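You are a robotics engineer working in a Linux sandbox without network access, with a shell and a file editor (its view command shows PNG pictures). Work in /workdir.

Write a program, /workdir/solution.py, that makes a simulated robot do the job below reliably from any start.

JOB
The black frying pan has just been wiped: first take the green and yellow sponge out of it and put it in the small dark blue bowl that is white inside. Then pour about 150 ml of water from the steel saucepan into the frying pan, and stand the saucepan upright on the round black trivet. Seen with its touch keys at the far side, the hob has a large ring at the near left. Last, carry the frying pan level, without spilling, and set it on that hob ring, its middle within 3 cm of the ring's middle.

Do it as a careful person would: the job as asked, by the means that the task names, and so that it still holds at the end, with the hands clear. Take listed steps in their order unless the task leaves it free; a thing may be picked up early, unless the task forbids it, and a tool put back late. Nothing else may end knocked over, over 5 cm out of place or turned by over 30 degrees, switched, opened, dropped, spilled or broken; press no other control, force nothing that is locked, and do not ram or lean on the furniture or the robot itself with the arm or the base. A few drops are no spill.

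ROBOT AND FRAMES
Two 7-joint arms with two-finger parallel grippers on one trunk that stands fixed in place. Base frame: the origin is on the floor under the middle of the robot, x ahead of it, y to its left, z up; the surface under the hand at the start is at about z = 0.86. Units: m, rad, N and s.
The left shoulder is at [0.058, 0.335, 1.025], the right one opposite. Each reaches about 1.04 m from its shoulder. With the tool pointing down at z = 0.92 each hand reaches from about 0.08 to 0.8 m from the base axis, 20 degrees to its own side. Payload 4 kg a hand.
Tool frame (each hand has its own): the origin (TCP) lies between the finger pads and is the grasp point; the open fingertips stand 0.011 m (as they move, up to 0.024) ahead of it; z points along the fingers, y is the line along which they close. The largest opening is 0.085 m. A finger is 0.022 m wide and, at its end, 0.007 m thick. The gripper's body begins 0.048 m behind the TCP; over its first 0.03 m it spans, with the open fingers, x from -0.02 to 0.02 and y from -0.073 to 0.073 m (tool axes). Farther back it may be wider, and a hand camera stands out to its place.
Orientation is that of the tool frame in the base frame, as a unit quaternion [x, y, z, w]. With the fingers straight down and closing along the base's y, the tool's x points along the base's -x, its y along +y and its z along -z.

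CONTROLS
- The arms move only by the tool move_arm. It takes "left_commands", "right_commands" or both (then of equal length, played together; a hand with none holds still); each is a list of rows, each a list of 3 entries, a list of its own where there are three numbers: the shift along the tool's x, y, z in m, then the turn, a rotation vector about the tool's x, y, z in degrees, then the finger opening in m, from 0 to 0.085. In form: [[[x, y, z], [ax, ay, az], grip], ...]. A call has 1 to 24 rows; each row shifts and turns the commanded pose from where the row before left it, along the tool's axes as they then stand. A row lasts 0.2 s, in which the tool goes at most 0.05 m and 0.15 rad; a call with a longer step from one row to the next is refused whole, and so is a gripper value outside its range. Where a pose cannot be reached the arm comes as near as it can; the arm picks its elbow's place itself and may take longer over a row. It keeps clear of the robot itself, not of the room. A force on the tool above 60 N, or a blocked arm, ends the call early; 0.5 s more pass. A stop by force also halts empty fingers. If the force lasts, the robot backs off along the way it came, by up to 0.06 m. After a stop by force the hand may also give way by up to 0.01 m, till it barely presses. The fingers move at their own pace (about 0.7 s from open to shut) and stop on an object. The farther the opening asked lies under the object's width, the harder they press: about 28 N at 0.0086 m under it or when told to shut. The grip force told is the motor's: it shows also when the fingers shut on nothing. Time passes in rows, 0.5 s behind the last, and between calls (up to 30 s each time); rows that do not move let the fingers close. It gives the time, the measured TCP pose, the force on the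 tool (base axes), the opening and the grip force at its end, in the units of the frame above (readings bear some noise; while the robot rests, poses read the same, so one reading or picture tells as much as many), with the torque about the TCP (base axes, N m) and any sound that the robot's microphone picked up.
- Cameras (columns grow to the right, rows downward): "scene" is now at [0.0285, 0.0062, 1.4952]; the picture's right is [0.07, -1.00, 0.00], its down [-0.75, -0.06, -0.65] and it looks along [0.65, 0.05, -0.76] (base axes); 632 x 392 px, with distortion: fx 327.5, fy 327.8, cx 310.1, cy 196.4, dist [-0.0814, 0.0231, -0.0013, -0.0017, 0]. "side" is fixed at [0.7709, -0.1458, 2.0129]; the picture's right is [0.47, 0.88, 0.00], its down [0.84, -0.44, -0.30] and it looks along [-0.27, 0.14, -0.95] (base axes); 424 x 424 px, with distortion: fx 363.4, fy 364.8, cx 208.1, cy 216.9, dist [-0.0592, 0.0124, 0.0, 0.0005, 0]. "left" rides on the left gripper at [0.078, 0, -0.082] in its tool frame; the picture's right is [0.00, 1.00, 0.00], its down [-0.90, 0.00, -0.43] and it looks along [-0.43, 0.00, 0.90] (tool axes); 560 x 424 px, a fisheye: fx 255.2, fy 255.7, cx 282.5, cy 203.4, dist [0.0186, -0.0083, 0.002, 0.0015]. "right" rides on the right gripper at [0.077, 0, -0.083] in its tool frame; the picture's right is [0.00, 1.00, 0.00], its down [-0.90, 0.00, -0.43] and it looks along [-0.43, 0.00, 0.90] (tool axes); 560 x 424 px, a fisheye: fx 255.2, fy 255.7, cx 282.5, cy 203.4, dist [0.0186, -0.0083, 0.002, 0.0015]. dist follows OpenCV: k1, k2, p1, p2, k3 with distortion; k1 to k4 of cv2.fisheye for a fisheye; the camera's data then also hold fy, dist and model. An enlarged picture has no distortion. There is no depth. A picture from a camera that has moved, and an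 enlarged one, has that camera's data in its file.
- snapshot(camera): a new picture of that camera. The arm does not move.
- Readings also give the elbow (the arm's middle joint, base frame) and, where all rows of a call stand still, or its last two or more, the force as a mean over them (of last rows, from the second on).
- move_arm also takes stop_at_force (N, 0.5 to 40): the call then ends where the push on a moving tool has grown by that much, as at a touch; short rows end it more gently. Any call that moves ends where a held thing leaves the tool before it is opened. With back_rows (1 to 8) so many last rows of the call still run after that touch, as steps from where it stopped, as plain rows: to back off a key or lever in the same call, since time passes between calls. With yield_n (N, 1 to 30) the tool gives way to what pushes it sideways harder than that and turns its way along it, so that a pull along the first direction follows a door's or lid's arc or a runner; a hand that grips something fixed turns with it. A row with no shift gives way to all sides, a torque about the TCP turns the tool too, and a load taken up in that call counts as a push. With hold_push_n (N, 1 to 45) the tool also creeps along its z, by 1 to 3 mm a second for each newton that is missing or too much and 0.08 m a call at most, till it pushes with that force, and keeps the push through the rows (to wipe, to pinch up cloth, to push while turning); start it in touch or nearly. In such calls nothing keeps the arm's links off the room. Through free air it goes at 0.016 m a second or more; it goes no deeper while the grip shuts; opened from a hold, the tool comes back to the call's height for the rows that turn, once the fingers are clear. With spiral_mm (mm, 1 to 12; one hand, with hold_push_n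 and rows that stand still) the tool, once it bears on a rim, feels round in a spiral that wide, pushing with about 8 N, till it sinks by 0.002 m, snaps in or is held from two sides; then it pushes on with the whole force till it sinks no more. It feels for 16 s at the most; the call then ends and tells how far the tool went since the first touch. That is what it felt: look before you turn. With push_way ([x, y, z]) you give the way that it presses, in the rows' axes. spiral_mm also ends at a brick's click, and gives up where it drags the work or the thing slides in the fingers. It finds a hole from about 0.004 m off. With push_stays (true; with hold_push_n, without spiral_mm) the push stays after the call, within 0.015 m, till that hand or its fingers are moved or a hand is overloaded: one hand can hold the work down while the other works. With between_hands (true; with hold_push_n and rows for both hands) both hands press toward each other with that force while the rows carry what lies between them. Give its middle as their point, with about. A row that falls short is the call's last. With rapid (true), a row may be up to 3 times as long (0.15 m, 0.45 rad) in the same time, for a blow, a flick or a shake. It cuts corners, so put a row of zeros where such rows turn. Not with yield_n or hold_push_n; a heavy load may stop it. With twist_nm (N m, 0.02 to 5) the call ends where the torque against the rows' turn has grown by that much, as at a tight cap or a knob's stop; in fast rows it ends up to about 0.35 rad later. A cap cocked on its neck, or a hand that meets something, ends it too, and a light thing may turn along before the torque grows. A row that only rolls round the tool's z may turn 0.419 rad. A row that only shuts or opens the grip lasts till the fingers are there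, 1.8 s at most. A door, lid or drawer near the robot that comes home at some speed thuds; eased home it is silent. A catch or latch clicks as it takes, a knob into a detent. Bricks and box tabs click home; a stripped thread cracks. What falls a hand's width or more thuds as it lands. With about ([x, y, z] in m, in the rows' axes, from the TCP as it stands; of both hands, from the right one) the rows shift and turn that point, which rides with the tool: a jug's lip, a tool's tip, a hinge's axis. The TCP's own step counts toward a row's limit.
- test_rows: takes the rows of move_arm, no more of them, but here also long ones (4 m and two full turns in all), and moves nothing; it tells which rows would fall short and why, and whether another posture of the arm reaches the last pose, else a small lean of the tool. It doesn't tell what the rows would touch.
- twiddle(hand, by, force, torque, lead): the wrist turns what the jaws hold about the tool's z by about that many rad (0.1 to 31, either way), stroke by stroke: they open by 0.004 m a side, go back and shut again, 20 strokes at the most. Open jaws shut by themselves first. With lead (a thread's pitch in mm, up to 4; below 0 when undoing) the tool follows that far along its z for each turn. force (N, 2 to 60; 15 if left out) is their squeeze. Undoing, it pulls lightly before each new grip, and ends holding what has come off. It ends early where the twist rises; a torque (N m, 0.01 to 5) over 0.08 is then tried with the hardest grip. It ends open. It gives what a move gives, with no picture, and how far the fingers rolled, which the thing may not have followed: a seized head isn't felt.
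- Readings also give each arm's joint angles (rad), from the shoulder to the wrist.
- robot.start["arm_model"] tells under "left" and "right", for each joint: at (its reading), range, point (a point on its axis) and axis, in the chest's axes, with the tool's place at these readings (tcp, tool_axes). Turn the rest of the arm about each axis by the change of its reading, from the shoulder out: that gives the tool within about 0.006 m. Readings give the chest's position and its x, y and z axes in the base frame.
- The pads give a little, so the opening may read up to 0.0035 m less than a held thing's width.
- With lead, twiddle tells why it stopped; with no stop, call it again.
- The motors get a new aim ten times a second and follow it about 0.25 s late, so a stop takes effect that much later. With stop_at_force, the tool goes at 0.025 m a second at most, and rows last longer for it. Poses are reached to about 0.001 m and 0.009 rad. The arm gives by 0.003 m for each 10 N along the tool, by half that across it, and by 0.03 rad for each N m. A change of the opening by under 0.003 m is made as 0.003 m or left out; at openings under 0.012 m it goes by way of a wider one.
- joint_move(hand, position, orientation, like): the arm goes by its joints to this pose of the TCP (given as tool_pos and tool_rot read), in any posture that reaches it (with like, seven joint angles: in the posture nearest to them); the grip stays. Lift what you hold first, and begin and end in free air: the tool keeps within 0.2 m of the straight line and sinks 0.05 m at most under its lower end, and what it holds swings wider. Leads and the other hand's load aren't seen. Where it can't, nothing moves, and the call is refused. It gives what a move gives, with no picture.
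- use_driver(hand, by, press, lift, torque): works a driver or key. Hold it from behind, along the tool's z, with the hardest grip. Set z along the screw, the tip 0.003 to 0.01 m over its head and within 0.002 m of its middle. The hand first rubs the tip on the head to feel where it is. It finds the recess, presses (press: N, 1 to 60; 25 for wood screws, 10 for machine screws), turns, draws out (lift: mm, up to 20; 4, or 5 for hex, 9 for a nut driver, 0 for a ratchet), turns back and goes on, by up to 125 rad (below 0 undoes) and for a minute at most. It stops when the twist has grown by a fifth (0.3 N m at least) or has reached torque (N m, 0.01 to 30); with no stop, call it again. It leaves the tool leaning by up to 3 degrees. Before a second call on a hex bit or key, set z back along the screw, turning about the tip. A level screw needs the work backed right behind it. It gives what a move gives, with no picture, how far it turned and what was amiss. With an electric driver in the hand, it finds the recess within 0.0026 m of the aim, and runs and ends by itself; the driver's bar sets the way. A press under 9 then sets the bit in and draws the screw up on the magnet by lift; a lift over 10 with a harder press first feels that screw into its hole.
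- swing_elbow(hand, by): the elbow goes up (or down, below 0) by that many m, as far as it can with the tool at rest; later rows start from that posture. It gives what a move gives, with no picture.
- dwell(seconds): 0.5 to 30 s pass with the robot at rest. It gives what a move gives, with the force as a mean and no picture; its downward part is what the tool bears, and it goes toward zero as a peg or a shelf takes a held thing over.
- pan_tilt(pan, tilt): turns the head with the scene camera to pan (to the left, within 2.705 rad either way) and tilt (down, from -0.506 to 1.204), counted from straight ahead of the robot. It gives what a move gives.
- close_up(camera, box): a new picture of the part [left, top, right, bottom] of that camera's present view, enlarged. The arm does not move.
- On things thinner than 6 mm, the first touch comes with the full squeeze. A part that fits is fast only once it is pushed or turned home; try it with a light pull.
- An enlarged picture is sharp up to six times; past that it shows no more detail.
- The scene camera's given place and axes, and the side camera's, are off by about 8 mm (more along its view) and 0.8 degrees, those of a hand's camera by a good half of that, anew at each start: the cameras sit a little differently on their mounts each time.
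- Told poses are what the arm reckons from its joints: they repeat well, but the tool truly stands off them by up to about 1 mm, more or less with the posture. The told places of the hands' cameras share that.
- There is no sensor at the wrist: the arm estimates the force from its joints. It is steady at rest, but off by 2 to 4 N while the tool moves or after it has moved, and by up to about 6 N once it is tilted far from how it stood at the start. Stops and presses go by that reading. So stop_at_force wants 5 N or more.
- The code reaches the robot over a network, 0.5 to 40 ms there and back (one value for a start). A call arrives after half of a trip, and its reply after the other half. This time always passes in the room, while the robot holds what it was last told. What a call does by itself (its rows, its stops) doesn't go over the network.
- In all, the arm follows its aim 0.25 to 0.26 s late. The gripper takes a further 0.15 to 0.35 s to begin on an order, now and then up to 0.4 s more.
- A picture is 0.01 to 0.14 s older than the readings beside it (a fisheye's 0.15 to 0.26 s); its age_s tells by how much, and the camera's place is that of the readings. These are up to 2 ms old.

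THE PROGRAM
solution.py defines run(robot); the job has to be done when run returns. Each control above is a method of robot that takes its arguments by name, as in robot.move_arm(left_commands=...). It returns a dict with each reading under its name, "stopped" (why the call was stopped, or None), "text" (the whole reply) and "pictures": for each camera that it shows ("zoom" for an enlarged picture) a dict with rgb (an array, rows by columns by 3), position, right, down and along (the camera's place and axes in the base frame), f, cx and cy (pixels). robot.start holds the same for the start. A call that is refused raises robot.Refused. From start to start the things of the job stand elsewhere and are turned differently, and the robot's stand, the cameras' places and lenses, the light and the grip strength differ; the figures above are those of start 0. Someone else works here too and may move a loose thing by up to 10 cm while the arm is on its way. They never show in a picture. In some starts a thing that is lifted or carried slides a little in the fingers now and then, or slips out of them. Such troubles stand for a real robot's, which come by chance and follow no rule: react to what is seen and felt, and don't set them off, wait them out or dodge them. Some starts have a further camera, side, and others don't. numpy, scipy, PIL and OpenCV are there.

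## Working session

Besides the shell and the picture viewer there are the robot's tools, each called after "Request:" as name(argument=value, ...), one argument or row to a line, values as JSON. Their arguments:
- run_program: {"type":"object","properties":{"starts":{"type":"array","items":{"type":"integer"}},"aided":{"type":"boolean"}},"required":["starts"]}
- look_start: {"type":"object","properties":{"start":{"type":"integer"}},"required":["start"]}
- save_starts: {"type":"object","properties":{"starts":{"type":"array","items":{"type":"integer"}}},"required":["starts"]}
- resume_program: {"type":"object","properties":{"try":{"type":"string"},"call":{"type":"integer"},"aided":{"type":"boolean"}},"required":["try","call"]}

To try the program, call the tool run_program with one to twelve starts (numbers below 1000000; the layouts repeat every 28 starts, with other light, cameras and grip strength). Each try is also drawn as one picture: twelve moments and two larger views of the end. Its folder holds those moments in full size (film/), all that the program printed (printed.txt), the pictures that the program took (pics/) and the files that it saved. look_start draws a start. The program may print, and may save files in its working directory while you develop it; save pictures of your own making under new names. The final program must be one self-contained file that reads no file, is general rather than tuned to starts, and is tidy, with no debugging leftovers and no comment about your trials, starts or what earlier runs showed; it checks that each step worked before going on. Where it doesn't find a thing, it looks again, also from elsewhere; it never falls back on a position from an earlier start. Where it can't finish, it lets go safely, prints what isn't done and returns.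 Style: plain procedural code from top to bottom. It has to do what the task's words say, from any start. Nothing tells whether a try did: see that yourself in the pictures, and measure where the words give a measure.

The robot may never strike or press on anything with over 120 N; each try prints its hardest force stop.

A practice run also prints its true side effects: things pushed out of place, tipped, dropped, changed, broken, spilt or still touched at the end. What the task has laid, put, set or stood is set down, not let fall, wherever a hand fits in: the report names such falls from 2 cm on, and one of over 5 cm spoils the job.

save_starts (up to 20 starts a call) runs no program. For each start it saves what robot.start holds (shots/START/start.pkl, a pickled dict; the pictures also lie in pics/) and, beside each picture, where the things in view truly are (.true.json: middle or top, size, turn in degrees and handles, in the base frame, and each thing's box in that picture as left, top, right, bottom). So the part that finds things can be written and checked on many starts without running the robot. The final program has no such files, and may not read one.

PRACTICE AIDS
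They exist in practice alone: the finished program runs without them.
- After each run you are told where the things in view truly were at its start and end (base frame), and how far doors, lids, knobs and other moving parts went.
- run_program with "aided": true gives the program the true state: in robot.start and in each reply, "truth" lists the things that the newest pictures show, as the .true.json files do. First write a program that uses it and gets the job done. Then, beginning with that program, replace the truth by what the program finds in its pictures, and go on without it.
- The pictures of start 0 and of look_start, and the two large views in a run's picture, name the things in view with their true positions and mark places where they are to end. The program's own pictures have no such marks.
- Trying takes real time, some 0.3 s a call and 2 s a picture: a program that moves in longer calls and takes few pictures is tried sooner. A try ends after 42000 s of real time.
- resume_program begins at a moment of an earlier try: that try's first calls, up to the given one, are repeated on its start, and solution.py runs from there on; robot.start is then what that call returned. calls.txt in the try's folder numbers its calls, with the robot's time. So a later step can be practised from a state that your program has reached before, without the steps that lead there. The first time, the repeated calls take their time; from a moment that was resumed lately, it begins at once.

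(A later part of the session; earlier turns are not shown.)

```bash
cd /workdir && cat dev/p5_job.py
```

```text
# ---------------------------------------------------------------- looking

def spot_in(bot, cam, name, near, within, least, by_looks):
    """Find the named thing in the picture and note where it is and which way it faces; tells if it was seen."""
    if name == "sponge":
        found = sponge_in(cam, near, within)
        if found:
            bot.place[name], bot.facing[name] = found
        return found is not None
    others = [bot.place[other] for other in ("frying pan", "saucepan", "bowl") if other != name and other in bot.place]
    spots = [spot for score, spot in round_things(cam, name, near, within, by_looks)
             if score > least and (name in ("ring", "trivet") or all(apart(spot, other) > 0.12 for other in others))]
    if not spots:
        return False
    # The hob has two large rings: with its keys at the far side, the one asked for is the nearer and farther left.
    bot.place[name] = max(spots, key=lambda spot: spot[1] - spot[0]) if name == "ring" else spots[0]
    return True


def note_handle(bot, cam, name):
    """Add this picture's evidence for the handle's direction to what is left of the earlier pictures'."""
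    bot.evidence[name] = 0.5 * bot.evidence.get(name, 0) + handle_scores(cam, name, bot.place[name])
    bot.facing[name] = float(bot.evidence[name].argmax())


def views(bot):
    """Pictures of the whole counter, from one place after another."""
    park_both(bot)
    for pan in (-0.05, -0.45, 0.35):
        bot.now = bot.robot.pan_tilt(pan=pan, tilt=0.87)
        yield picture(bot, "scene")
    for hand, y in zip(HANDS, (0.15, -0.3)):
        pose = shift([0.62, y, 1.15]) @ turn("y", -35) @ turn("x", 180)
        swing_to(bot, hand, pose, joint_room(bot.arm[hand], [pose])[1])
        cam = picture(bot, hand)
        park(bot, hand)
        yield cam


def survey(bot, names):
    """Find these things anew, with both hands out of the way."""
    missing = list(names)
    near = {name: np.array([0.6, 0.0, FOOT.get(name, HOB + 0.006 + SPONGE_HEIGHT)]) for name in names}
    for name in names:
        near[name][2] = bot.place.pop(name, near[name])[2]
    for cam in views(bot):
        for name in list(missing):
            if spot_in(bot, cam, name, near[name], 0.7, CLEARLY[name], True):
                missing.remove(name)
                if name in HANDLE:
                    bot.evidence.pop(name, None)
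                    note_handle(bot, cam, name)
        if not missing:
            return
    raise RuntimeError("cannot find the " + " or the ".join(missing))


def look_again(bot, camera, name, with_handle=False):
    """Look for a thing around its last place; gives how far it is from there, or None if it isn't seen."""
    before, cam = bot.place[name], picture(bot, camera)
    if not spot_in(bot, cam, name, before, 0.14, PARTLY[name], camera == "scene"):
        return None
    if with_handle and name in HANDLE:
        note_handle(bot, cam, name)
    return apart(bot.place[name], before)


def has_moved(bot, camera, name, least):
    """Whether a thing that the load may hide shows well off its place; only then is the new place kept."""
    before = bot.place[name]
    spot_in(bot, picture(bot, camera), name, before, 0.14, least, camera == "scene")
    moved = apart(bot.place[name], before) > 0.035
    if not moved:
        bot.place[name] = before
    return moved


def look_down(bot, hand, name):
    """Bring the empty hand over a thing to see more exactly where it is."""
    arm = bot.arm[hand]
    pose = hovering(arm, shift(bot.place[name]) @ turn("x", 180))
    swing_to(bot, hand, pose, joint_room(arm, [pose])[1])
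    if look_again(bot, hand, name) is None:
        raise RuntimeError("the %s is not where it was" % name)


# ---------------------------------------------------------------- taking and putting down

def back_off(pose, distance):
    return pose @ shift([0, 0, -distance])


def holding(bot, hand):
    return hand in bot.load and bot.now[hand + "_width"] > 0.001 and bot.now[hand + "_grasp_force"] > 1.5


def check_grips(bot):
    for hand, load in bot.load.items():
        if not holding(bot, hand):
            raise RuntimeError("the %s is not in the fingers" % load.name)


def close_on(bot, name, plan, shut):
    """Go the last bit of the way to the grasp and close the fingers."""
    hand, opening = plan.hand, bot.grip[plan.hand]
    if feel_to(bot, hand, plan.grasp, 12) and separation(bot.aim[hand], plan.grasp)[0] > 0.008:
        raise RuntimeError("the fingers met something above the %s" % name)
    set_grip(bot, hand, shut)
    bot.load[hand] = SimpleNamespace(name=name, plan=plan, hold=plan.hold, opening=opening, way_back=[])
    check_grips(bot)


def take(bot, name, route, choices, opening, shut):
    """Come over the thing, follow it if it has been moved, and close the fingers on it."""
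    for _ in range(4):
        plan = choose(bot, route, choices)
        if plan is None:
            raise RuntimeError("the %s is out of reach" % name)
        hand, expected = plan.hand, plan.grasp
        for idle in set(HANDS) - {hand, *bot.load}:
            park(bot, idle)
        swing_to(bot, hand, plan.path[0], plan.joints)
        if look_again(bot, hand, name, with_handle=True) is None:
            raise RuntimeError("the %s is not where it was" % name)
        plan = choose(bot, route, [plan.choice], from_here=True)
        if plan is None or separation(plan.grasp, expected)[0] > 0.05 or separation(plan.grasp, expected)[1] > 25:
            continue
        bot.grip[hand] = opening
        move(bot, hand, plan.path[1])
        moved = look_again(bot, hand, name)
        if moved is not None and moved < 0.015:
            break
        move(bot, hand, plan.path[0])
    else:
        raise RuntimeError("the %s does not stay in one place" % name)
    close_on(bot, name, plan, shut)
    return plan


def take_vessel(bot, name, route, choices, opening):
    """Pinch the vessel's wall. Its place is known while it still stands, which shows how far the hand's camera is off."""
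    plan = take(bot, name, route, choices, opening, 0.0)
    tool = tool_pose(bot, plan.hand)
    seen = fit_held(picture(bot, plan.hand), tool, name, plan.start, PLAY["standing"])[0]
    bot.load[plan.hand].camera_error = np.linalg.solve(tool, (plan.start - seen) @ plan.hold)[:3, 3]
    return plan


def carry(bot, hand, goal, speed):
    """Move the load to its goal pose and check that it is still held."""
    move(bot, hand, goal, speed, bot.load[hand].hold)
    check_grips(bot)


def check_hold(bot, hand, wait=0.5):
    """See how the vessel hangs in the fingers, so that later moves allow for sag and sliding; gives its water."""
    load, aim = bot.load[hand], bot.aim[hand]
    for seconds in (wait, 2, 2):
        bot.now = bot.robot.dwell(seconds=seconds)
        check_grips(bot)
        cam, tool = picture(bot, hand), tool_pose(bot, hand)
        cam["position"] = cam["position"] + tool[:3, :3] @ load.camera_error
        pose, score, ml = fit_held(cam, tool, load.name, aim @ np.linalg.inv(load.hold), PLAY[load.name])
        if score > HELD_CLEARLY:
            break
    else:
        raise RuntimeError("cannot make out the %s in the fingers" % load.name)
    slid = -np.linalg.solve(pose @ load.plan.hold, tool)[2, 3]
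    sagged = back_off(np.linalg.solve(pose, aim), -slid) if load.name == "saucepan" else load.plan.hold
    load.hold = back_off(sagged, max(slid, 0))
    if slid > SLIDE_LIMIT[load.name] or separation(load.hold, load.plan.hold)[1] > 10:
        raise RuntimeError("the %s has slid too far in the fingers" % load.name)
    return ml


def lift(bot, hand, goal):
    carry(bot, hand, goal, 0.03)
    check_hold(bot, hand)


def creep(bot, hand, goal):
    """Carry the vessel slowly to its goal, a stretch at a time; after each, or at a jolt, see how it hangs."""
    load, jolts = bot.load[hand], 0
    while jolts < 3:
        start = bot.aim[hand] @ np.linalg.inv(load.hold)
        distance, angle = separation(start, goal)
        stretches = int(max(distance / 0.08, angle / 60)) + 1
        jolted = feel_to(bot, hand, between(start, goal, 1 / stretches), 8, load.hold)
        check_hold(bot, hand)
        if stretches == 1 and not jolted:
            return
        jolts += jolted
    raise RuntimeError("something is in the way of the %s" % load.name)


def carry_back(bot, hand):
    """Take the load back to where it can be lowered."""
    while holding(bot, hand) and bot.load[hand].way_back:
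        carry(bot, hand, bot.load[hand].way_back.pop(), 0.04)


def lower_load(bot, hand):
    """Lower the load until something bears it."""
    if holding(bot, hand):
        depth = bot.aim[hand][2, 3] - bot.load[hand].plan.grasp[2, 3] + 0.03
        feel_to(bot, hand, shift(-depth * UP) @ bot.aim[hand], 9)


def let_go(bot, hand):
    """Open the fingers and draw the hand back and up."""
    if hand in bot.load:
        set_grip(bot, hand, bot.load.pop(hand).opening)
    if bot.aim[hand][2, 3] < HOVER - 0.04:
        move(bot, hand, pulled_in(bot.arm[hand], back_off(bot.aim[hand], 0.06)), 0.06)
        move(bot, hand, hovering(bot.arm[hand], bot.aim[hand]))


def set_down(bot, hand, goal):
    """Lower the vessel onto its goal, let go, and check that it stands there."""
    load = bot.load[hand]
    lower_load(bot, hand)
    if bot.aim[hand][2, 3] > (goal @ load.hold)[2, 3] + 0.016:
        raise RuntimeError("something is under the %s" % load.name)
    for each in team(bot, hand):
        let_go(bot, each)
    bot.place[load.name] = goal[:3, 3]
    off = look_again(bot, hand, load.name)
    if off is None or off > 0.025:
        raise RuntimeError("the %s does not stand where it should" % load.name)


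# ---------------------------------------------------------------- the sponge

def sponge_route(bot, hand, side, pick_lean, drop_lean, swing):
    """Take the sponge across its width and put it into the bowl end first, as it is too long to lie flat there."""
    arm, bowl = bot.arm[hand], bot.place["bowl"]
    facing = bot.facing["sponge"] + 180 * round((side - bot.facing["sponge"]) / 180)
    sponge = shift(bot.place["sponge"]) @ turn("z", facing)
    grasp = sponge @ shift([0.015, 0, -0.009]) @ turn("y", -pick_lean) @ turn("x", 180)
    way = azimuth(bowl - arm.shoulder) + swing
    drop = shift(bowl + 0.012 * heading(way) + 0.083 * UP) @ turn("z", way) @ turn("y", -drop_lean) @ turn("x", 180)
    stand_off = shift(bowl - 0.15 * heading(way) + 0.18 * UP) @ turn("z", way) @ turn("y", -32) @ turn("x", 180)
    stand_off = pulled_in(arm, stand_off)
    above = shift(0.07 * UP - 0.01 * heading(way)) @ drop
    path = [hovering(arm, grasp), back_off(grasp, 0.045), grasp, pulled_in(arm, shift(0.11 * UP) @ grasp),
            stand_off, above, drop]
    cost = abs(pick_lean) / 40 + abs(drop_lean - pick_lean - 55) / 30 + abs(swing) / 60
    cost += crowding(bot, [grasp, between(stand_off, above, 0.5), drop], ["saucepan"])
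    cost += crowding(bot, [drop], ["frying pan"])
    return SimpleNamespace(hand=hand, path=path, cost=cost, grasp=grasp, hold=np.eye(4))


def sponge_is_in_bowl(bot):
    mouth = bot.place["bowl"] + disc(0.04, EDGES["bowl"][0][1])
    for cam in views(bot):
        if sample(np.logical_or(*sponge_colours(cam)).astype(np.float32), project(cam, mouth)).mean() > 0.25:
            return True
    return False


def sponge_to_bowl(bot):
    survey(bot, ["frying pan", "saucepan", "bowl", "sponge"])
    in_pan = apart(bot.place["sponge"], bot.place["frying pan"]) < 0.1
    bot.place["sponge"][2] = (HOB + 0.006 if in_pan else COUNTER) + SPONGE_HEIGHT
    facing = bot.facing["sponge"]
    choices = list(product(HANDS, (facing, facing + 180), (0, -12, 12, 25), (35, 45, 55, 65), (0, -25, 25)))
    plan = take(bot, "sponge", sponge_route, choices, 0.085, 0.048)
    hand, (_, free, _, raised, stand_off, _, _) = plan.hand, plan.path
    bot.load[hand].way_back = [free, raised, stand_off]
    carry(bot, hand, free, 0.08)
    carry(bot, hand, raised, 0.08)
    for _ in range(3):
        carry(bot, hand, sponge_route(bot, *plan.choice).path[4], 0.12)
        if look_again(bot, hand, "bowl") is None:
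            raise RuntimeError("the bowl is not where it was")
        above, drop = sponge_route(bot, *plan.choice).path[5:]
        carry(bot, hand, above, 0.08)
        if not has_moved(bot, hand, "bowl", 0.5):
            break
    else:
        raise RuntimeError("the bowl does not stay in one place")
    feel_to(bot, hand, drop, 8)
    let_go(bot, hand)
    if not sponge_is_in_bowl(bot):
        raise RuntimeError("the sponge did not stay in the bowl")


# ---------------------------------------------------------------- the two pans

def pinch(radius, height, side, lean, slant):
    """The tool's pose on a vessel's wall, in the vessel's frame, whose x points at the grip."""
    return shift([radius, 0, height]) @ turn("y", slant) @ turn("x", lean) @ turn("z", 90 * side) @ turn("x", 180)


def pan_pinch(bot, hand, start, goal, around, side):
    """Pinch the frying pan's slanting wall and keep it level from start to goal."""
    arm, hold = bot.arm[hand], turn("z", around) @ pinch(0.112, 0.033, side, 0, 32)
    grasp = start @ hold
    path = [hovering(arm, back_off(grasp, 0.1)), back_off(grasp, 0.045), grasp, goal @ hold,
            hovering(arm, back_off(goal @ hold, 0.06))]
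    cost = crowding(bot, [grasp], ["saucepan", "bowl"])
    return SimpleNamespace(hand=hand, path=path, cost=cost, grasp=grasp, hold=hold, start=start, goal=goal)


def pan_route(bot, offset, side, spin):
    """The left hand's way with the frying pan to the ring, from a grip near the handle."""
    facing = bot.facing["frying pan"] + offset
    start, goal = shift(bot.place["frying pan"]) @ turn("z", facing), shift(bot.place["ring"]) @ turn("z", facing + spin)
    plan = pan_pinch(bot, "left", start, goal, 0, side)
    plan.cost += (abs(offset) - 35) / 25 + abs(spin) / 40 + abs(facing - 95) / 60
    return plan


def helping_route(bot, around, side):
    """The right hand's way, from a grip across from the left one."""
    left = bot.load["left"].plan
    plan = pan_pinch(bot, "right", left.start, left.goal, around, side)
    plan.cost += abs(around - 180) / 40
    return plan


def take_pan(bot):
    return take_vessel(bot, "frying pan", pan_route, list(product((35, 50, -35), (1, -1), (0, -30, 30))), 0.035).start


def lend_right_hand(bot):
    plan = choose(bot, helping_route, product(range(120, 241, 20), (1, -1)))
    if plan is None:
        raise RuntimeError("the frying pan is out of the right hand's reach")
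    swing_to(bot, "right", plan.path[0], plan.joints)
    bot.grip["right"] = 0.03
    move(bot, "right", plan.path[1])
    close_on(bot, "frying pan", plan, 0.0)
    return plan


def move_pan(bot, start, goal):
    """Carry the frying pan level and low, to just above its goal."""
    lift(bot, "left", shift(0.018 * UP) @ start)
    creep(bot, "left", shift(0.018 * UP) @ goal)


def pouring_place(bot):
    """A place for the frying pan on the hob's right half, near enough for the right hand to pour into it."""
    shoulder, y = bot.arm["right"].shoulder, bot.place["ring"][1] - RING_SPACING
    farthest = shoulder[0] + np.sqrt(max(0.585 ** 2 - (y - shoulder[1]) ** 2, 0))
    return np.array([max(min(farthest, bot.place["frying pan"][0]), bot.place["ring"][0]), y, HOB])


def tilted(pan, way, tilt, along=0.025, height=0.905):
    """The saucepan tilted away from its grip; its heel, from which it may drip, is over the frying pan's right half."""
    heel = np.r_[pan[:2], height] + along * heading(way) + 0.045 * heading(way - 90)
    return shift(heel) @ turn("z", way) @ turn("y", -tilt) @ shift([0.0855, 0, 0])


def way_in(pan, way):
    """The saucepan's poses from beside the frying pan to half tilted above it."""
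    beside = shift(np.r_[pan[:2], CARRY_HEIGHT] + 0.24 * heading(-80)) @ turn("z", way)
    return [beside, shift(0.03 * UP) @ beside, tilted(pan, way, 28, 0, 0.938)]


def saucepan_route(bot, offset, side, lean, swing):
    """Pinch the rim near the handle, where the weight turns the saucepan least, and pour over the far side."""
    arm, pan = bot.arm["right"], bot.place["frying pan"]
    pot = shift(bot.place["saucepan"]) @ turn("z", bot.facing["saucepan"] + offset)
    grasp, hold = pot @ pinch(0.0845, 0.068, side, lean, 0), pinch(0.0845, 0.068, side, lean, POT_SAG)
    way = azimuth(pan - arm.shoulder) + swing
    lifted = shift((CARRY_HEIGHT - pot[2, 3]) * UP) @ pot
    loaded = [lifted, *way_in(pan, way), tilted(pan, way, 36), tilted(pan, way, 66)]
    path = [hovering(arm, grasp), back_off(grasp, 0.05), grasp] + [pose @ hold for pose in loaded]
    cost = (abs(offset) - 35) / 25 + abs(lean) / 30 + abs(swing) / 40 + separation(lifted, loaded[1])[1] / 400
    cost += crowding(bot, [grasp], ["frying pan", "bowl"])
    cost += 50 * max(0, *(np.linalg.norm(wrist_offset(arm, pose)) - REACH + 0.02 for pose in path[2:]))
    return SimpleNamespace(hand="right", path=path, cost=cost, grasp=grasp, hold=hold, start=pot, lifted=lifted, way=way)


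def take_saucepan(bot):
    on_trivet = apart(bot.place["saucepan"], bot.place["trivet"]) < EDGES["trivet"][0][0]
    bot.place["saucepan"][2] = TRIVET_TOP if on_trivet else COUNTER
    choices = list(product((-35, 35, -50, 50, -70, 70), (1, -1), (0, -12, 12, -24, 24), (0, -20, 20)))
    plan = take_vessel(bot, "saucepan", saucepan_route, choices, 0.04)
    lift(bot, "right", plan.lifted)
    return plan.way


def trivet_route(bot, handle):
    load = bot.load["right"]
    goal = shift(np.r_[bot.place["trivet"][:2], TRIVET_TOP]) @ turn("z", handle + load.plan.choice[0])
    above = shift((CARRY_HEIGHT - TRIVET_TOP) * UP) @ goal
    path = [bot.aim["right"], above @ load.hold, hovering(bot.arm["right"], goal @ load.hold)]
    return SimpleNamespace(hand="right", path=path, cost=abs(handle + 25) / 60, above=above, goal=goal)


def settled_ml(bot):
    """The water in the held saucepan; it reads low until it has come to rest."""
    return np.median([check_hold(bot, "right", wait) for wait in (4, 3, 2)])


def pour(bot, pan, way):
    """Tilt the saucepan slowly until it holds POUR_ML less than it did at first; gives what has been poured."""
    ready = way_in(pan, way)[2]
    carry(bot, "right", ready, 0.06)
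    water = settled_ml(bot)
    if bot.keep_ml is None:
        bot.keep_ml = water - POUR_ML
    tilt = brim_tilt(bot.keep_ml) + CLING
    for _ in range(3):
        if water < bot.keep_ml + 18:
            break
        carry(bot, "right", tilted(pan, way, brim_tilt(water) - 5), 0.03)
        check_hold(bot, "right", 1)
        carry(bot, "right", tilted(pan, way, tilt), 0.006)
        bot.now = bot.robot.dwell(seconds=1.5)
        carry(bot, "right", ready, 0.04)
        water = settled_ml(bot)
        tilt += min(brim_tilt(bot.keep_ml) - brim_tilt(water), 4)
    return bot.keep_ml + POUR_ML - water


def find_places(bot):
    survey(bot, ["ring", "trivet"])
    look_down(bot, "right", "trivet")
    look_down(bot, "left", "ring")


def pour_water(bot):
    """The left hand steadies the frying pan and raises its side a little, so that the stream runs into a pool."""
    survey(bot, ["frying pan", "saucepan"])
    level, place = take_pan(bot), pouring_place(bot)
    if apart(place, bot.place["frying pan"]) > 0.03:
        start, level = level, shift(place - level[:3, 3]) @ level
        move_pan(bot, start, level)
        carry(bot, "left", level, 0.02)
        bot.place["frying pan"] = place
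    bot.load["left"].plan.start = level
    pan, way = bot.place["frying pan"], take_saucepan(bot)
    beside, raised, ready = way_in(pan, way)
    creep(bot, "right", beside)
    bot.load["left"].way_back = [level]
    lift(bot, "left", level @ shift([-0.096, 0, 0.002]) @ turn("y", -PAN_TILT) @ shift([0.096, 0, 0]))
    lift(bot, "right", raised)
    bot.load["right"].way_back = [beside, raised, ready]
    poured = pour(bot, pan, way)
    print("Poured %.0f ml." % poured)
    carry(bot, "left", bot.load["left"].way_back.pop(), 0.012)
    carry_back(bot, "right")
    if poured < POUR_ML - 25:
        raise RuntimeError("too little water came")


def saucepan_to_trivet(bot):
    if "right" not in bot.load:
        survey(bot, ["frying pan", "saucepan"])
        take_saucepan(bot)
    has_moved(bot, "scene", "trivet", CLEARLY["trivet"])
    for _ in range(3):
        plan = choose(bot, trivet_route, product(range(-100, 81, 15)), from_here=True)
        if plan is None:
            raise RuntimeError("the trivet is out of reach")
        creep(bot, "right", plan.above)
        if not has_moved(bot, "scene", "trivet", CLEARLY["trivet"]):
            break
    else:
        raise RuntimeError("the trivet does not stay in one place")
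    set_down(bot, "right", plan.goal)
    bot.facing["saucepan"] = plan.choice[0]


def pan_to_ring(bot):
    """With water in it the frying pan droops in one hand, so both carry it."""
    if "left" not in bot.load:
        survey(bot, ["frying pan"])
        take_pan(bot)
    plan = lend_right_hand(bot)
    move_pan(bot, plan.start, plan.goal)
    set_down(bot, "left", plan.goal)


# ---------------------------------------------------------------- the job

def attempt(bot, what, action, *arguments):
    """Do the action; if it goes wrong, say why and give False."""
    try:
        action(bot, *arguments)
    except (RuntimeError, bot.robot.Refused) as trouble:
        print("While %s: %s." % (what, trouble))
        return False
    return True


def run(robot):
    bot = SimpleNamespace(robot=robot, now=robot.start, place={}, facing={}, evidence={}, load={}, keep_ml=None,
                          grip=dict.fromkeys(HANDS, 0.085), arm={hand: arm_model(robot.start, hand) for hand in HANDS})
    bot.aim = {hand: tool_pose(bot, hand) for hand in HANDS}
    steps = [("putting the sponge in the bowl", sponge_to_bowl),
             ("finding the trivet and the ring", find_places),
             ("pouring the water", pour_water),
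             ("standing the saucepan on the trivet", saucepan_to_trivet),
             ("setting the frying pan on the ring", pan_to_ring)]
    tries = 0
    while steps and tries < 8:
        if attempt(bot, *steps[0]):
            steps, tries = steps[1:], 0
        else:
            tries += 1
            for hand, action in product(("right", "left"), (carry_back, lower_load, let_go)):
                attempt(bot, "letting go", action, hand)
    attempt(bot, "clearing the hands", park_both)
    print("Not done: %s." % "; ".join(what for what, _ in steps) if steps else "The job is done.")
```

```bash
cd /workdir && for s in 140 141 142 146 150 151; do echo == $s; grep "held saucepan" runs/034_start$s/log.txt | cut -c1-200; done; cat dev/hook.py; cat dev/e19.py; cat dev/mkml.py; cat dev/t20.py
```

```text
== 140
  #22 t 148 held saucepan score 0.34 sag 0.3 2.7 z 77 tilt 0.3 true 0 foot 0.86 w 0.004 fz -0.9 ml 725 brim 31.2
  #23 t 153 held saucepan score 0.37 sag -0.6 1.0 z 57 tilt 1.2 true 0 foot 0.895 w 0.0037 fz -13.0 ml 469 brim 39.9
  #24 t 161 held saucepan score 0.36 sag -1.2 1.6 z 58 tilt 1.7 true 0 foot 0.895 w 0.0037 fz -10.3 ml 441 brim 41.1
  #25 t 169 held saucepan score 0.39 sag -1.0 1.0 z 56 tilt 0.5 true 1 foot 0.893 w 0.0037 fz -10.6 ml 453 brim 40.6
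  #26 t 176 held saucepan score 0.39 sag -0.6 0.9 z 54 tilt 0.4 true 1 foot 0.893 w 0.0037 fz -10.7 ml 470 brim 39.9
  #27 t 180 held saucepan score 0.39 sag -0.3 0.7 z 54 tilt 0.4 true 1 foot 0.923 w 0.0037 fz -12.1 ml 500 brim 38.7
  #28 t 194 held saucepan score 0.49 sag -0.8 0.8 z 55 tilt 27.9 true 28 foot 0.916 w 0.0037 fz -12.3 ml 457 brim 40.4
  #29 t 199 held saucepan score 0.49 sag -0.2 0.9 z 55 tilt 27.8 true 28 foot 0.916 w 0.0037 fz -12.4 ml 453 brim 40.6
  #30 t 203 held saucepan score 0.49 sag -0.3 0.8 z 55 tilt 27.8 true 28 foot 0.916 w 0.0037 fz -12.4 ml 457 brim 40.4
  #31 t 208 held saucepan score 0.48 sag -0.3 1.1 z 55 tilt 35.2 true 36 foot 0.878 w 0.0037 fz -12.9 ml 460 brim 40.3
  #32 t 232 held saucepan score 0.59 sag -0.1 0.5 z 54 tilt 28.5 true 29 foot 0.915 w 0.0037 fz -10.5 ml 307 brim 48.1
  #33 t 237 held saucepan score 0.60 sag -0.0 0.4 z 54 tilt 28.6 true 29 foot 0.915 w 0.0037 fz -10.5 ml 307 brim 48.1
  #34 t 240 held saucepan score 0.60 sag -0.0 0.4 z 54 tilt 28.6 true 29 foot 0.915 w 0.0037 fz -10.5 ml 307 brim 48.1
== 141
  #22 t 143 held saucepan score 0.37 sag 0.1 2.9 z 75 tilt 0.1 true 0 foot 0.86 w 0.0045 fz 0.1 ml 585 brim 35.5
  #23 t 148 held saucepan score 0.44 sag 0.2 0.4 z 60 tilt 0.5 true 0 foot 0.895 w 0.0038 fz -10.7 ml 392 brim 43.4
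  #24 t 154 held saucepan score 0.45 sag 0.4 0.7 z 62 tilt 0.7 true 1 foot 0.893 w 0.0038 fz -10.9 ml 379 brim 44.1
  #25 t 160 held saucepan score 0.46 sag 0.6 0.8 z 62 tilt 0.7 true 1 foot 0.894 w 0.0038 fz -11.3 ml 371 brim 44.5
  #26 t 166 held saucepan score 0.44 sag 0.6 0.8 z 62 tilt 0.4 true 1 foot 0.892 w 0.0038 fz -11.4 ml 348 brim 45.7
  #27 t 172 held saucepan score 0.43 sag 0.8 1.0 z 64 tilt 0.3 true 1 foot 0.891 w 0.0038 fz -11.9 ml 367 brim 44.7
  #28 t 176 held saucepan score 0.44 sag 1.2 1.1 z 63 tilt 0.4 true 1 foot 0.921 w 0.0038 fz -11.9 ml 375 brim 44.3
  #29 t 191 held saucepan score 0.62 sag 0.1 0.2 z 60 tilt 28.9 true 30 foot 0.918 w 0.0038 fz -11.7 ml 367 brim 44.7
  #30 t 196 held saucepan score 0.64 sag -0.1 0.4 z 60 tilt 28.7 true 30 foot 0.917 w 0.0038 fz -11.7 ml 394 brim 43.3
  #31 t 199 held saucepan score 0.64 sag -0.3 0.5 z 61 tilt 28.7 true 30 foot 0.917 w 0.0038 fz -11.7 ml 395 brim 43.3
  #32 t 204 held saucepan score 0.63 sag 0.0 0.5 z 59 tilt 38.3 true 39 foot 0.88 w 0.0038 fz -11.6 ml 370 brim 44.6
  #33 t 230 held saucepan score 0.64 sag 0.0 0.2 z 60 tilt 28.3 true 29 foot 0.918 w 0.0038 fz -9.9 ml 247 brim 52.0
  #34 t 234 held saucepan score 0.63 sag 0.0 0.1 z 60 tilt 28.3 true 29 foot 0.918 w 0.0038 fz -9.8 ml 248 brim 52.0
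  #35 t 238 held saucepan score 0.64 sag 0.0 0.2 z 60 tilt 28.3 true 29 foot 0.918 w 0.0038 fz -9.9 ml 247 brim 52.1
== 142
  #22 t 149 held saucepan score 0.40 sag -0.1 3.1 z 62 tilt 0.3 true 0 foot 0.86 w 0.0041 fz 3.2 ml 319 brim 47.4
  #23 t 154 held saucepan score 0.44 sag -1.2 -0.2 z 75 tilt 1.2 true 2 foot 0.886 w 0.0048 fz -8.5 ml 361 brim 45.0
  #24 t 162 held saucepan score 0.47 sag -0.9 -0.5 z 74 tilt 0.6 true 1 foot 0.89 w 0.0048 fz -7.7 ml 317 brim 47.5
  #25 t 169 held saucepan score 0.47 sag -1.2 -0.2 z 76 tilt 0.8 true 0 foot 0.893 w 0.0048 fz -8.4 ml 316 brim 47.6
  #26 t 176 held saucepan score 0.50 sag -0.8 -0.3 z 75 tilt 0.4 true 1 foot 0.897 w 0.0048 fz -8.4 ml 335 brim 46.5
  #27 t 181 held saucepan score 0.51 sag -0.5 -0.5 z 74 tilt 0.4 true 1 foot 0.925 w 0.0048 fz -8.9 ml 347 brim 45.8
  #28 t 194 held saucepan score 0.65 sag -1.0 -0.6 z 74 tilt 28.2 true 28 foot 0.921 w 0.0048 fz -6.6 ml 321 brim 47.3
  #29 t 199 held saucepan score 0.71 sag -0.5 -0.5 z 74 tilt 28.0 true 28 foot 0.921 w 0.0048 fz -6.5 ml 345 brim 45.9
  #30 t 202 held saucepan score 0.71 sag -0.6 -0.5 z 74 tilt 28.0 true 28 foot 0.921 w 0.0048 fz -6.6 ml 345 brim 45.9
  #31 t 207 held saucepan score 0.57 sag -0.2 0.8 z 78 tilt 39.6 true 41 foot 0.881 w 0.0043 fz -10.0 ml 333 brim 46.6
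  #32 t 235 held saucepan score 0.76 sag -0.4 -0.3 z 74 tilt 29.1 true 30 foot 0.922 w 0.0043 fz -5.2 ml 189 brim 56.5
  #33 t 240 held saucepan score 0.77 sag -0.4 -0.4 z 74 tilt 29.2 true 30 foot 0.922 w 0.0043 fz -5.1 ml 190 brim 56.5
  #34 t 243 held saucepan score 0.76 sag -0.4 -0.3 z 74 tilt 29.1 true 30 foot 0.922 w 0.0043 fz -5.2 ml 189 brim 56.5
== 146
  #22 t 145 held saucepan score 0.44 sag -0.2 3.0 z 68 tilt 0.2 true 0 foot 0.86 w 0.0039 fz -0.4 ml 456 brim 40.5
  #23 t 150 held saucepan score 0.48 sag -0.7 0.8 z 69 tilt 1.1 true 0 foot 0.895 w 0.0039 fz -12.1 ml 455 brim 40.5
  #24 t 158 held saucepan score 0.47 sag -1.0 1.5 z 72 tilt 1.6 true 1 foot 0.896 w 0.0039 fz -11.9 ml 477 brim 39.6
  #25 t 166 held saucepan score 0.46 sag -0.6 1.3 z 70 tilt 0.9 true 1 foot 0.895 w 0.0039 fz -10.5 ml 457 brim 40.4
  #26 t 173 held saucepan score 0.48 sag -0.7 0.8 z 71 tilt 0.5 true 2 foot 0.895 w 0.0039 fz -12.1 ml 450 brim 40.7
  #27 t 178 held saucepan score 0.49 sag -0.7 0.5 z 70 tilt 0.2 true 1 foot 0.925 w 0.0039 fz -12.0 ml 463 brim 40.2
  #28 t 191 held saucepan score 0.61 sag -0.9 0.9 z 69 tilt 27.7 true 28 foot 0.922 w 0.0036 fz -11.2 ml 436 brim 41.3
  #29 t 196 held saucepan score 0.62 sag -0.4 1.0 z 69 tilt 27.6 true 28 foot 0.922 w 0.0036 fz -11.2 ml 440 brim 41.2
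  #30 t 199 held saucepan score 0.60 sag -0.3 0.9 z 69 tilt 27.6 true 28 foot 0.922 w 0.0036 fz -11.2 ml 438 brim 41.2
  #31 t 204 held saucepan score 0.63 sag -0.3 1.0 z 70 tilt 36.2 true 37 foot 0.882 w 0.0036 fz -11.8 ml 448 brim 40.8
  #32 t 228 held saucepan score 0.74 sag -0.3 0.7 z 70 tilt 28.2 true 29 foot 0.919 w 0.0036 fz -8.8 ml 280 brim 49.8
  #33 t 233 held saucepan score 0.74 sag -0.3 0.7 z 70 tilt 28.2 true 29 foot 0.919 w 0.0036 fz -8.8 ml 281 brim 49.7
  #34 t 237 held saucepan score 0.74 sag -0.3 0.8 z 70 tilt 28.2 true 29 foot 0.919 w 0.0036 fz -8.8 ml 280 brim 49.8
== 150
  #22 t 145 held saucepan score 0.47 sag 0.0 2.8 z 67 tilt 0.0 true 0 foot 0.86 w 0.004 fz 0.3 ml 378 brim 44.1
  #23 t 151 held saucepan score 0.49 sag 0.1 0.4 z 69 tilt 0.4 true 0 foot 0.897 w 0.004 fz -10.5 ml 390 brim 43.5
  #24 t 157 held saucepan score 0.47 sag -0.1 1.3 z 70 tilt 1.3 true 0 foot 0.897 w 0.004 fz -9.7 ml 325 brim 47.0
  #25 t 164 held saucepan score 0.49 sag -0.1 1.4 z 72 tilt 0.9 true 1 foot 0.895 w 0.004 fz -8.7 ml 386 brim 43.7
  #26 t 170 held saucepan score 0.48 sag -0.7 1.8 z 72 tilt 1.2 true 1 foot 0.896 w 0.004 fz -8.8 ml 369 brim 44.6
  #27 t 176 held saucepan score 0.48 sag -0.4 1.8 z 73 tilt 0.3 true 2 foot 0.893 w 0.004 fz -9.4 ml 395 brim 43.3
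  #28 t 180 held saucepan score 0.48 sag -0.1 1.8 z 74 tilt 0.3 true 2 foot 0.924 w 0.004 fz -11.5 ml 393 brim 43.4
  #29 t 194 held saucepan score 0.64 sag -0.4 0.1 z 68 tilt 29.6 true 30 foot 0.92 w 0.004 fz -9.8 ml 379 brim 44.1
  #30 t 198 held saucepan score 0.64 sag -0.3 -0.2 z 67 tilt 30.0 true 30 foot 0.92 w 0.004 fz -9.5 ml 378 brim 44.1
  #31 t 202 held saucepan score 0.64 sag -0.3 -0.3 z 67 tilt 30.1 true 30 foot 0.92 w 0.004 fz -9.5 ml 374 brim 44.4
  #32 t 206 held saucepan score 0.65 sag -0.4 0.2 z 67 tilt 38.6 true 39 foot 0.88 w 0.004 fz -9.0 ml 380 brim 44.0
  #33 t 233 held saucepan score 0.69 sag -0.2 -0.4 z 67 tilt 28.6 true 28 foot 0.918 w 0.004 fz -7.9 ml 236 brim 52.9
  #34 t 238 held saucepan score 0.69 sag -0.4 -0.8 z 67 tilt 28.9 true 28 foot 0.918 w 0.004 fz -8.0 ml 238 brim 52.7
  #35 t 241 held saucepan score 0.69 sag -0.3 -0.8 z 67 tilt 29.0 true 28 foot 0.918 w 0.004 fz -7.9 ml 236 brim 52.8
== 151
  #33 t 212 held saucepan score 0.37 sag -0.0 3.2 z 64 tilt 0.4 true 0 foot 0.86 w 0.004 fz -1.4 ml 433 brim 41.5
  #34 t 217 held saucepan score 0.43 sag 0.1 -0.0 z 71 tilt 0.1 true 2 foot 0.891 w 0.0047 fz -11.5 ml 414 brim 42.4
  #35 t 224 held saucepan score 0.40 sag -0.8 0.3 z 74 tilt 0.9 true 2 foot 0.891 w 0.005 fz -12.7 ml 445 brim 41.0
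  #36 t 232 held saucepan score 0.41 sag -0.8 -0.4 z 74 tilt 0.4 true 2 foot 0.892 w 0.005 fz -11.0 ml 421 brim 42.0
  #37 t 239 held saucepan score 0.40 sag -1.0 -1.0 z 70 tilt 0.7 true 2 foot 0.895 w 0.005 fz -12.3 ml 412 brim 42.5
  #38 t 243 held saucepan score 0.42 sag -0.6 -1.0 z 71 tilt 0.4 true 1 foot 0.924 w 0.005 fz -12.0 ml 447 brim 40.9
  #39 t 256 held saucepan score 0.56 sag -0.5 -0.3 z 70 tilt 27.2 true 28 foot 0.923 w 0.0043 fz -11.6 ml 406 brim 42.7
  #40 t 261 held saucepan score 0.56 sag -0.7 -0.3 z 71 tilt 27.2 true 28 foot 0.923 w 0.0043 fz -11.6 ml 406 brim 42.7
  #41 t 264 held saucepan score 0.60 sag -0.4 -0.2 z 70 tilt 27.1 true 28 foot 0.923 w 0.0043 fz -11.6 ml 434 brim 41.4
  #42 t 270 held saucepan score 0.46 sag -0.7 0.8 z 70 tilt 36.7 true 38 foot 0.883 w 0.004 fz -10.3 ml 412 brim 42.5
  #43 t 296 held saucepan score 0.66 sag -0.6 0.6 z 72 tilt 28.2 true 29 foot 0.919 w 0.004 fz -9.0 ml 255 brim 51.5
  #44 t 301 held saucepan score 0.68 sag -0.5 0.6 z 72 tilt 28.2 true 29 foot 0.919 w 0.004 fz -9.1 ml 254 brim 51.5
  #45 t 304 held saucepan score 0.69 sag -0.4 0.7 z 72 tilt 28.1 true 29 foot 0.919 w 0.004 fz -9.0 ml 254 brim 51.6


# ======== practice only
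import pickle as _pk, time as _time
_LOG = []
_B = {}
_TN = {"frying pan": ("frying pan", .0745), "saucepan": ("saucepan", .083), "bowl": ("navy flowered bowl", 0), "trivet": ("trivet", 0), "sponge": ("sponge", 0), "ring": ("hob back right ring", 0)}
def _true(name, truth):
    n, off = _TN[name]
    for t in truth or []:
        if t["name"] == n and ("centre" in t or name in ("ring", "trivet")):
            return np.array(t.get("centre", t.get("top"))) - off * heading(t.get("yaw", 0.)), t
    return None, None
def picture(bot, camera):
    r = bot.robot.snapshot(camera=camera); cam = r["pictures"][camera]; _B["bot"] = bot
    _LOG.append(dict(camera=camera, cam=cam, truth=r.get("truth"), now={k: v for k, v in bot.now.items() if k not in ("pictures", "truth", "arm_model")}, calls=[]))
    return cam
def _wrap(fn, show):
    def f(*a, **k):
        t = _time.process_time(); out = fn(*a, **k); show(out, _time.process_time() - t, *a); return out
    return f
def _s_round(out, dt, cam, name, near, within, by_looks):
    _LOG[-1]["calls"].append(("round", name, near.copy(), within, by_looks)); c, t = _true(name, _LOG[-1]["truth"])
    print("  #%d %s %s" % (len(_LOG) - 1, _LOG[-1]["camera"], name), [("%.2f" % s, np.round((p - (near if c is None else c))[:2] * 1000).astype(int).tolist()) for s, p in out[:2]], "NOTRUTH" if c is None else "")
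round_things = _wrap(round_things, _s_round)
def _s_handle(out, dt, bot, cam, name):
    _LOG[-1]["calls"].append(("handle", name, bot.place[name].copy())); c, t = _true(name, _LOG[-1]["truth"])
    print("     handle", bot.facing[name], t and t["yaw"])
note_handle = _wrap(note_handle, _s_handle)
def _s_sponge(out, dt, cam, near, within):
    _LOG[-1]["calls"].append(("sponge", near.copy(), within)); c, t = _true("sponge", _LOG[-1]["truth"])
    print("  #%d %s sponge" % (len(_LOG) - 1, _LOG[-1]["camera"]), out and (np.round((out[0] - (near if c is None else c))[:2] * 1000), round(out[1])))
sponge_in = _wrap(sponge_in, _s_sponge)
def _s_pose(out, dt, cam, tool, name, guess, spread):
    _LOG[-1]["calls"].append(("held", name, tool, guess, _B["bot"].load[_LOG[-1]["camera"]].plan.hold)); c, t = _true(name, _LOG[-1]["truth"]); n = _B["bot"].now; h = _LOG[-1]["camera"]
    sag = Rotation.from_matrix((_B["bot"].load[h].plan.hold @ np.linalg.solve(_B["bot"].aim[h], out[0]))[:3, :3]).as_rotvec(degrees=True)
    print("  #%d t %.0f held %s score %.2f sag %.1f %.1f z %.0f tilt %.1f true %s foot %s w %s fz %s ml %.0f brim %.1f" % (len(_LOG) - 1, n["time_s"], name, out[1], sag[0], sag[1], 1000 * np.linalg.solve(out[0], tool[:, 3])[2], np.degrees(np.arccos(out[0][2, 2])), t and t["tilt"], t and t["foot_top_z"][0], n[h + "_width"], n[h + "_wrist_force"][2], out[2], brim_tilt(out[2])))
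fit_held = _wrap(fit_held, _s_pose)
def _s_choose(out, dt, bot, route, *a):
    print("  plan", route.__name__, out and (out.choice, round(out.cost, 2), np.round(out.joints, 1).tolist()), "%.1fs" % dt)
choose = _wrap(choose, _s_choose)
_T0 = _time.time()
def _s_feel(out, dt, bot, hand, goal, force, hold=np.eye(4)):
    print("  feel t", bot.now["time_s"], "real %.0f" % (_time.time() - _T0), out, "left %.1f mm" % (1000 * separation(tool_pose(bot, hand), goal @ hold)[0]), [bot.now[h + "_wrist_force"] for h in team(bot, hand)], (bot.now["stopped"] or "")[:70])
feel_to = _wrap(feel_to, _s_feel)
def _s_grip(out, dt, bot, hand, opening):
    print("  grip", opening, bot.now[hand + "_width"], bot.now[hand + "_grasp_force"], bot.now[hand + "_joint angles"], bot.now[hand + "_wrist_force"])
set_grip = _wrap(set_grip, _s_grip)
_run = run
def run(robot):
    import builtins
    lines = []; show = builtins.print
    def quiet(*a):
        s = " ".join(str(x) for x in a); lines.append(s)
        if not s.startswith("  "): show(s)
    globals()["print"] = quiet
    try:
        _run(robot)
    except Exception:
        import traceback; quiet(traceback.format_exc())
    finally:
        _pk.dump(_LOG, open("log.pkl", "wb")); open("log.txt", "w").write("\n".join(lines) + "\n")


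# ======== calibration: the same pour with the frying pan taken away, so that the report gives the true amount
def pour_water(bot):
    survey(bot, ["frying pan", "saucepan"])
    level, place = take_pan(bot), pouring_place(bot)
    goal = bot.load["left"].plan.goal
    move_pan(bot, level, goal)
    set_down(bot, "left", goal)
    bot.place["frying pan"] = place
    pan, way = place, take_saucepan(bot)
    beside, raised, ready = way_in(pan, way)
    creep(bot, "right", beside)
    lift(bot, "right", raised)
    bot.load["right"].way_back = [beside, raised, ready]
    print("Poured %.0f ml, kept %.0f." % (pour(bot, pan, way), bot.keep_ml))
    bot.load.clear()
    globals()["park_both"] = lambda bot: None
def saucepan_to_trivet(bot): pass
pan_to_ring = saucepan_to_trivet
import glob,pickle,numpy as np
V0={140:481,141:397,142:351,143:371,146:477,147:483,148:373,149:416,150:413,151:439}
K={140:297,141:216,142:183,147:297,148:209,151:244}
D=[]
for d in sorted(glob.glob('runs/027_*')+glob.glob('runs/03[123]_*')):
    s=int(d.split('start')[1])
    if s not in V0: continue
    L=pickle.load(open(d+'/log.pkl','rb')); top=0; n=0
    for i,e in enumerate(L):
        for c in e['calls']:
            if c[0]=='held' and c[1]=='saucepan':
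                tilt=np.degrees(np.arccos(min(1,c[3][2,2]))); after=tilt<top-4; top=max(top,tilt)
                true=(K[s] if '031' in d else None) if after else V0[s]
                t=[t for t in e['truth'] or [] if t['name']=='saucepan']
                D.append(dict(id='%s:%d'%(d[5:],i),start=s,cam=e['cam'],tool=c[2],guess=c[3],tilt=tilt,after=after,true=true,standing=n==0,truth=t[0] if t else None)); n+=1
pickle.dump(D,open('dev/ml.pkl','wb')); print(len(D))
import sys,pickle,numpy as np,cv2
sys.path.insert(0,'dev')
import main; from main import *
D=[d for d in pickle.load(open('dev/ml.pkl','rb')) if 26<d['tilt']<30 and d['id'].split(':')[0]+('a' if d['after'] else '') in sys.argv[1:]]
tiles=[]; m=main.maximise; last={}
def mx(*a): last['x']=m(*a); return last['x']
main.maximise=mx
for d in D:
    pose,sc,ml=fit_held(d['cam'],d['tool'],'saucepan',d['guess'],0.02); x=last['x']
    raw=cv2.resize(d['cam']['rgb'][...,::-1],None,fx=2,fy=2,interpolation=cv2.INTER_CUBIC); im=raw.copy()
    g=pose[2,:2]/pose[2,2]+x[6:]
    for pts,col in [(circle(r,h,96),(0,0,255)) for r,h in HELD_EDGES['saucepan']]+[(water_edge(x[None,5:6],g[None])[0],(255,0,0))]:
        for u,v in project(d['cam'],placed(pose,pts))*2+.5: cv2.circle(im,(int(u),int(v)),1,col,-1)
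    u,v=(project(d['cam'],placed(pose,circle(.088,.089)))*2).T; u0=int(np.clip((u.min()+u.max())/2-250,0,620)); v0=int(np.clip(v.min()-10,0,200))
    cv2.putText(im,'%s %.0f/%s'%(d['id'],ml,d['true']),(u0+5,v0+20),0,.6,(0,255,255),2)
    print(d['id'],round(ml),d['true'],np.round(x*1000,1))
    tiles.append(np.vstack([raw[v0:v0+620,u0:u0+500],im[v0:v0+620,u0:u0+500]]))
cv2.imwrite('dev/m.png',np.hstack(tiles))
```

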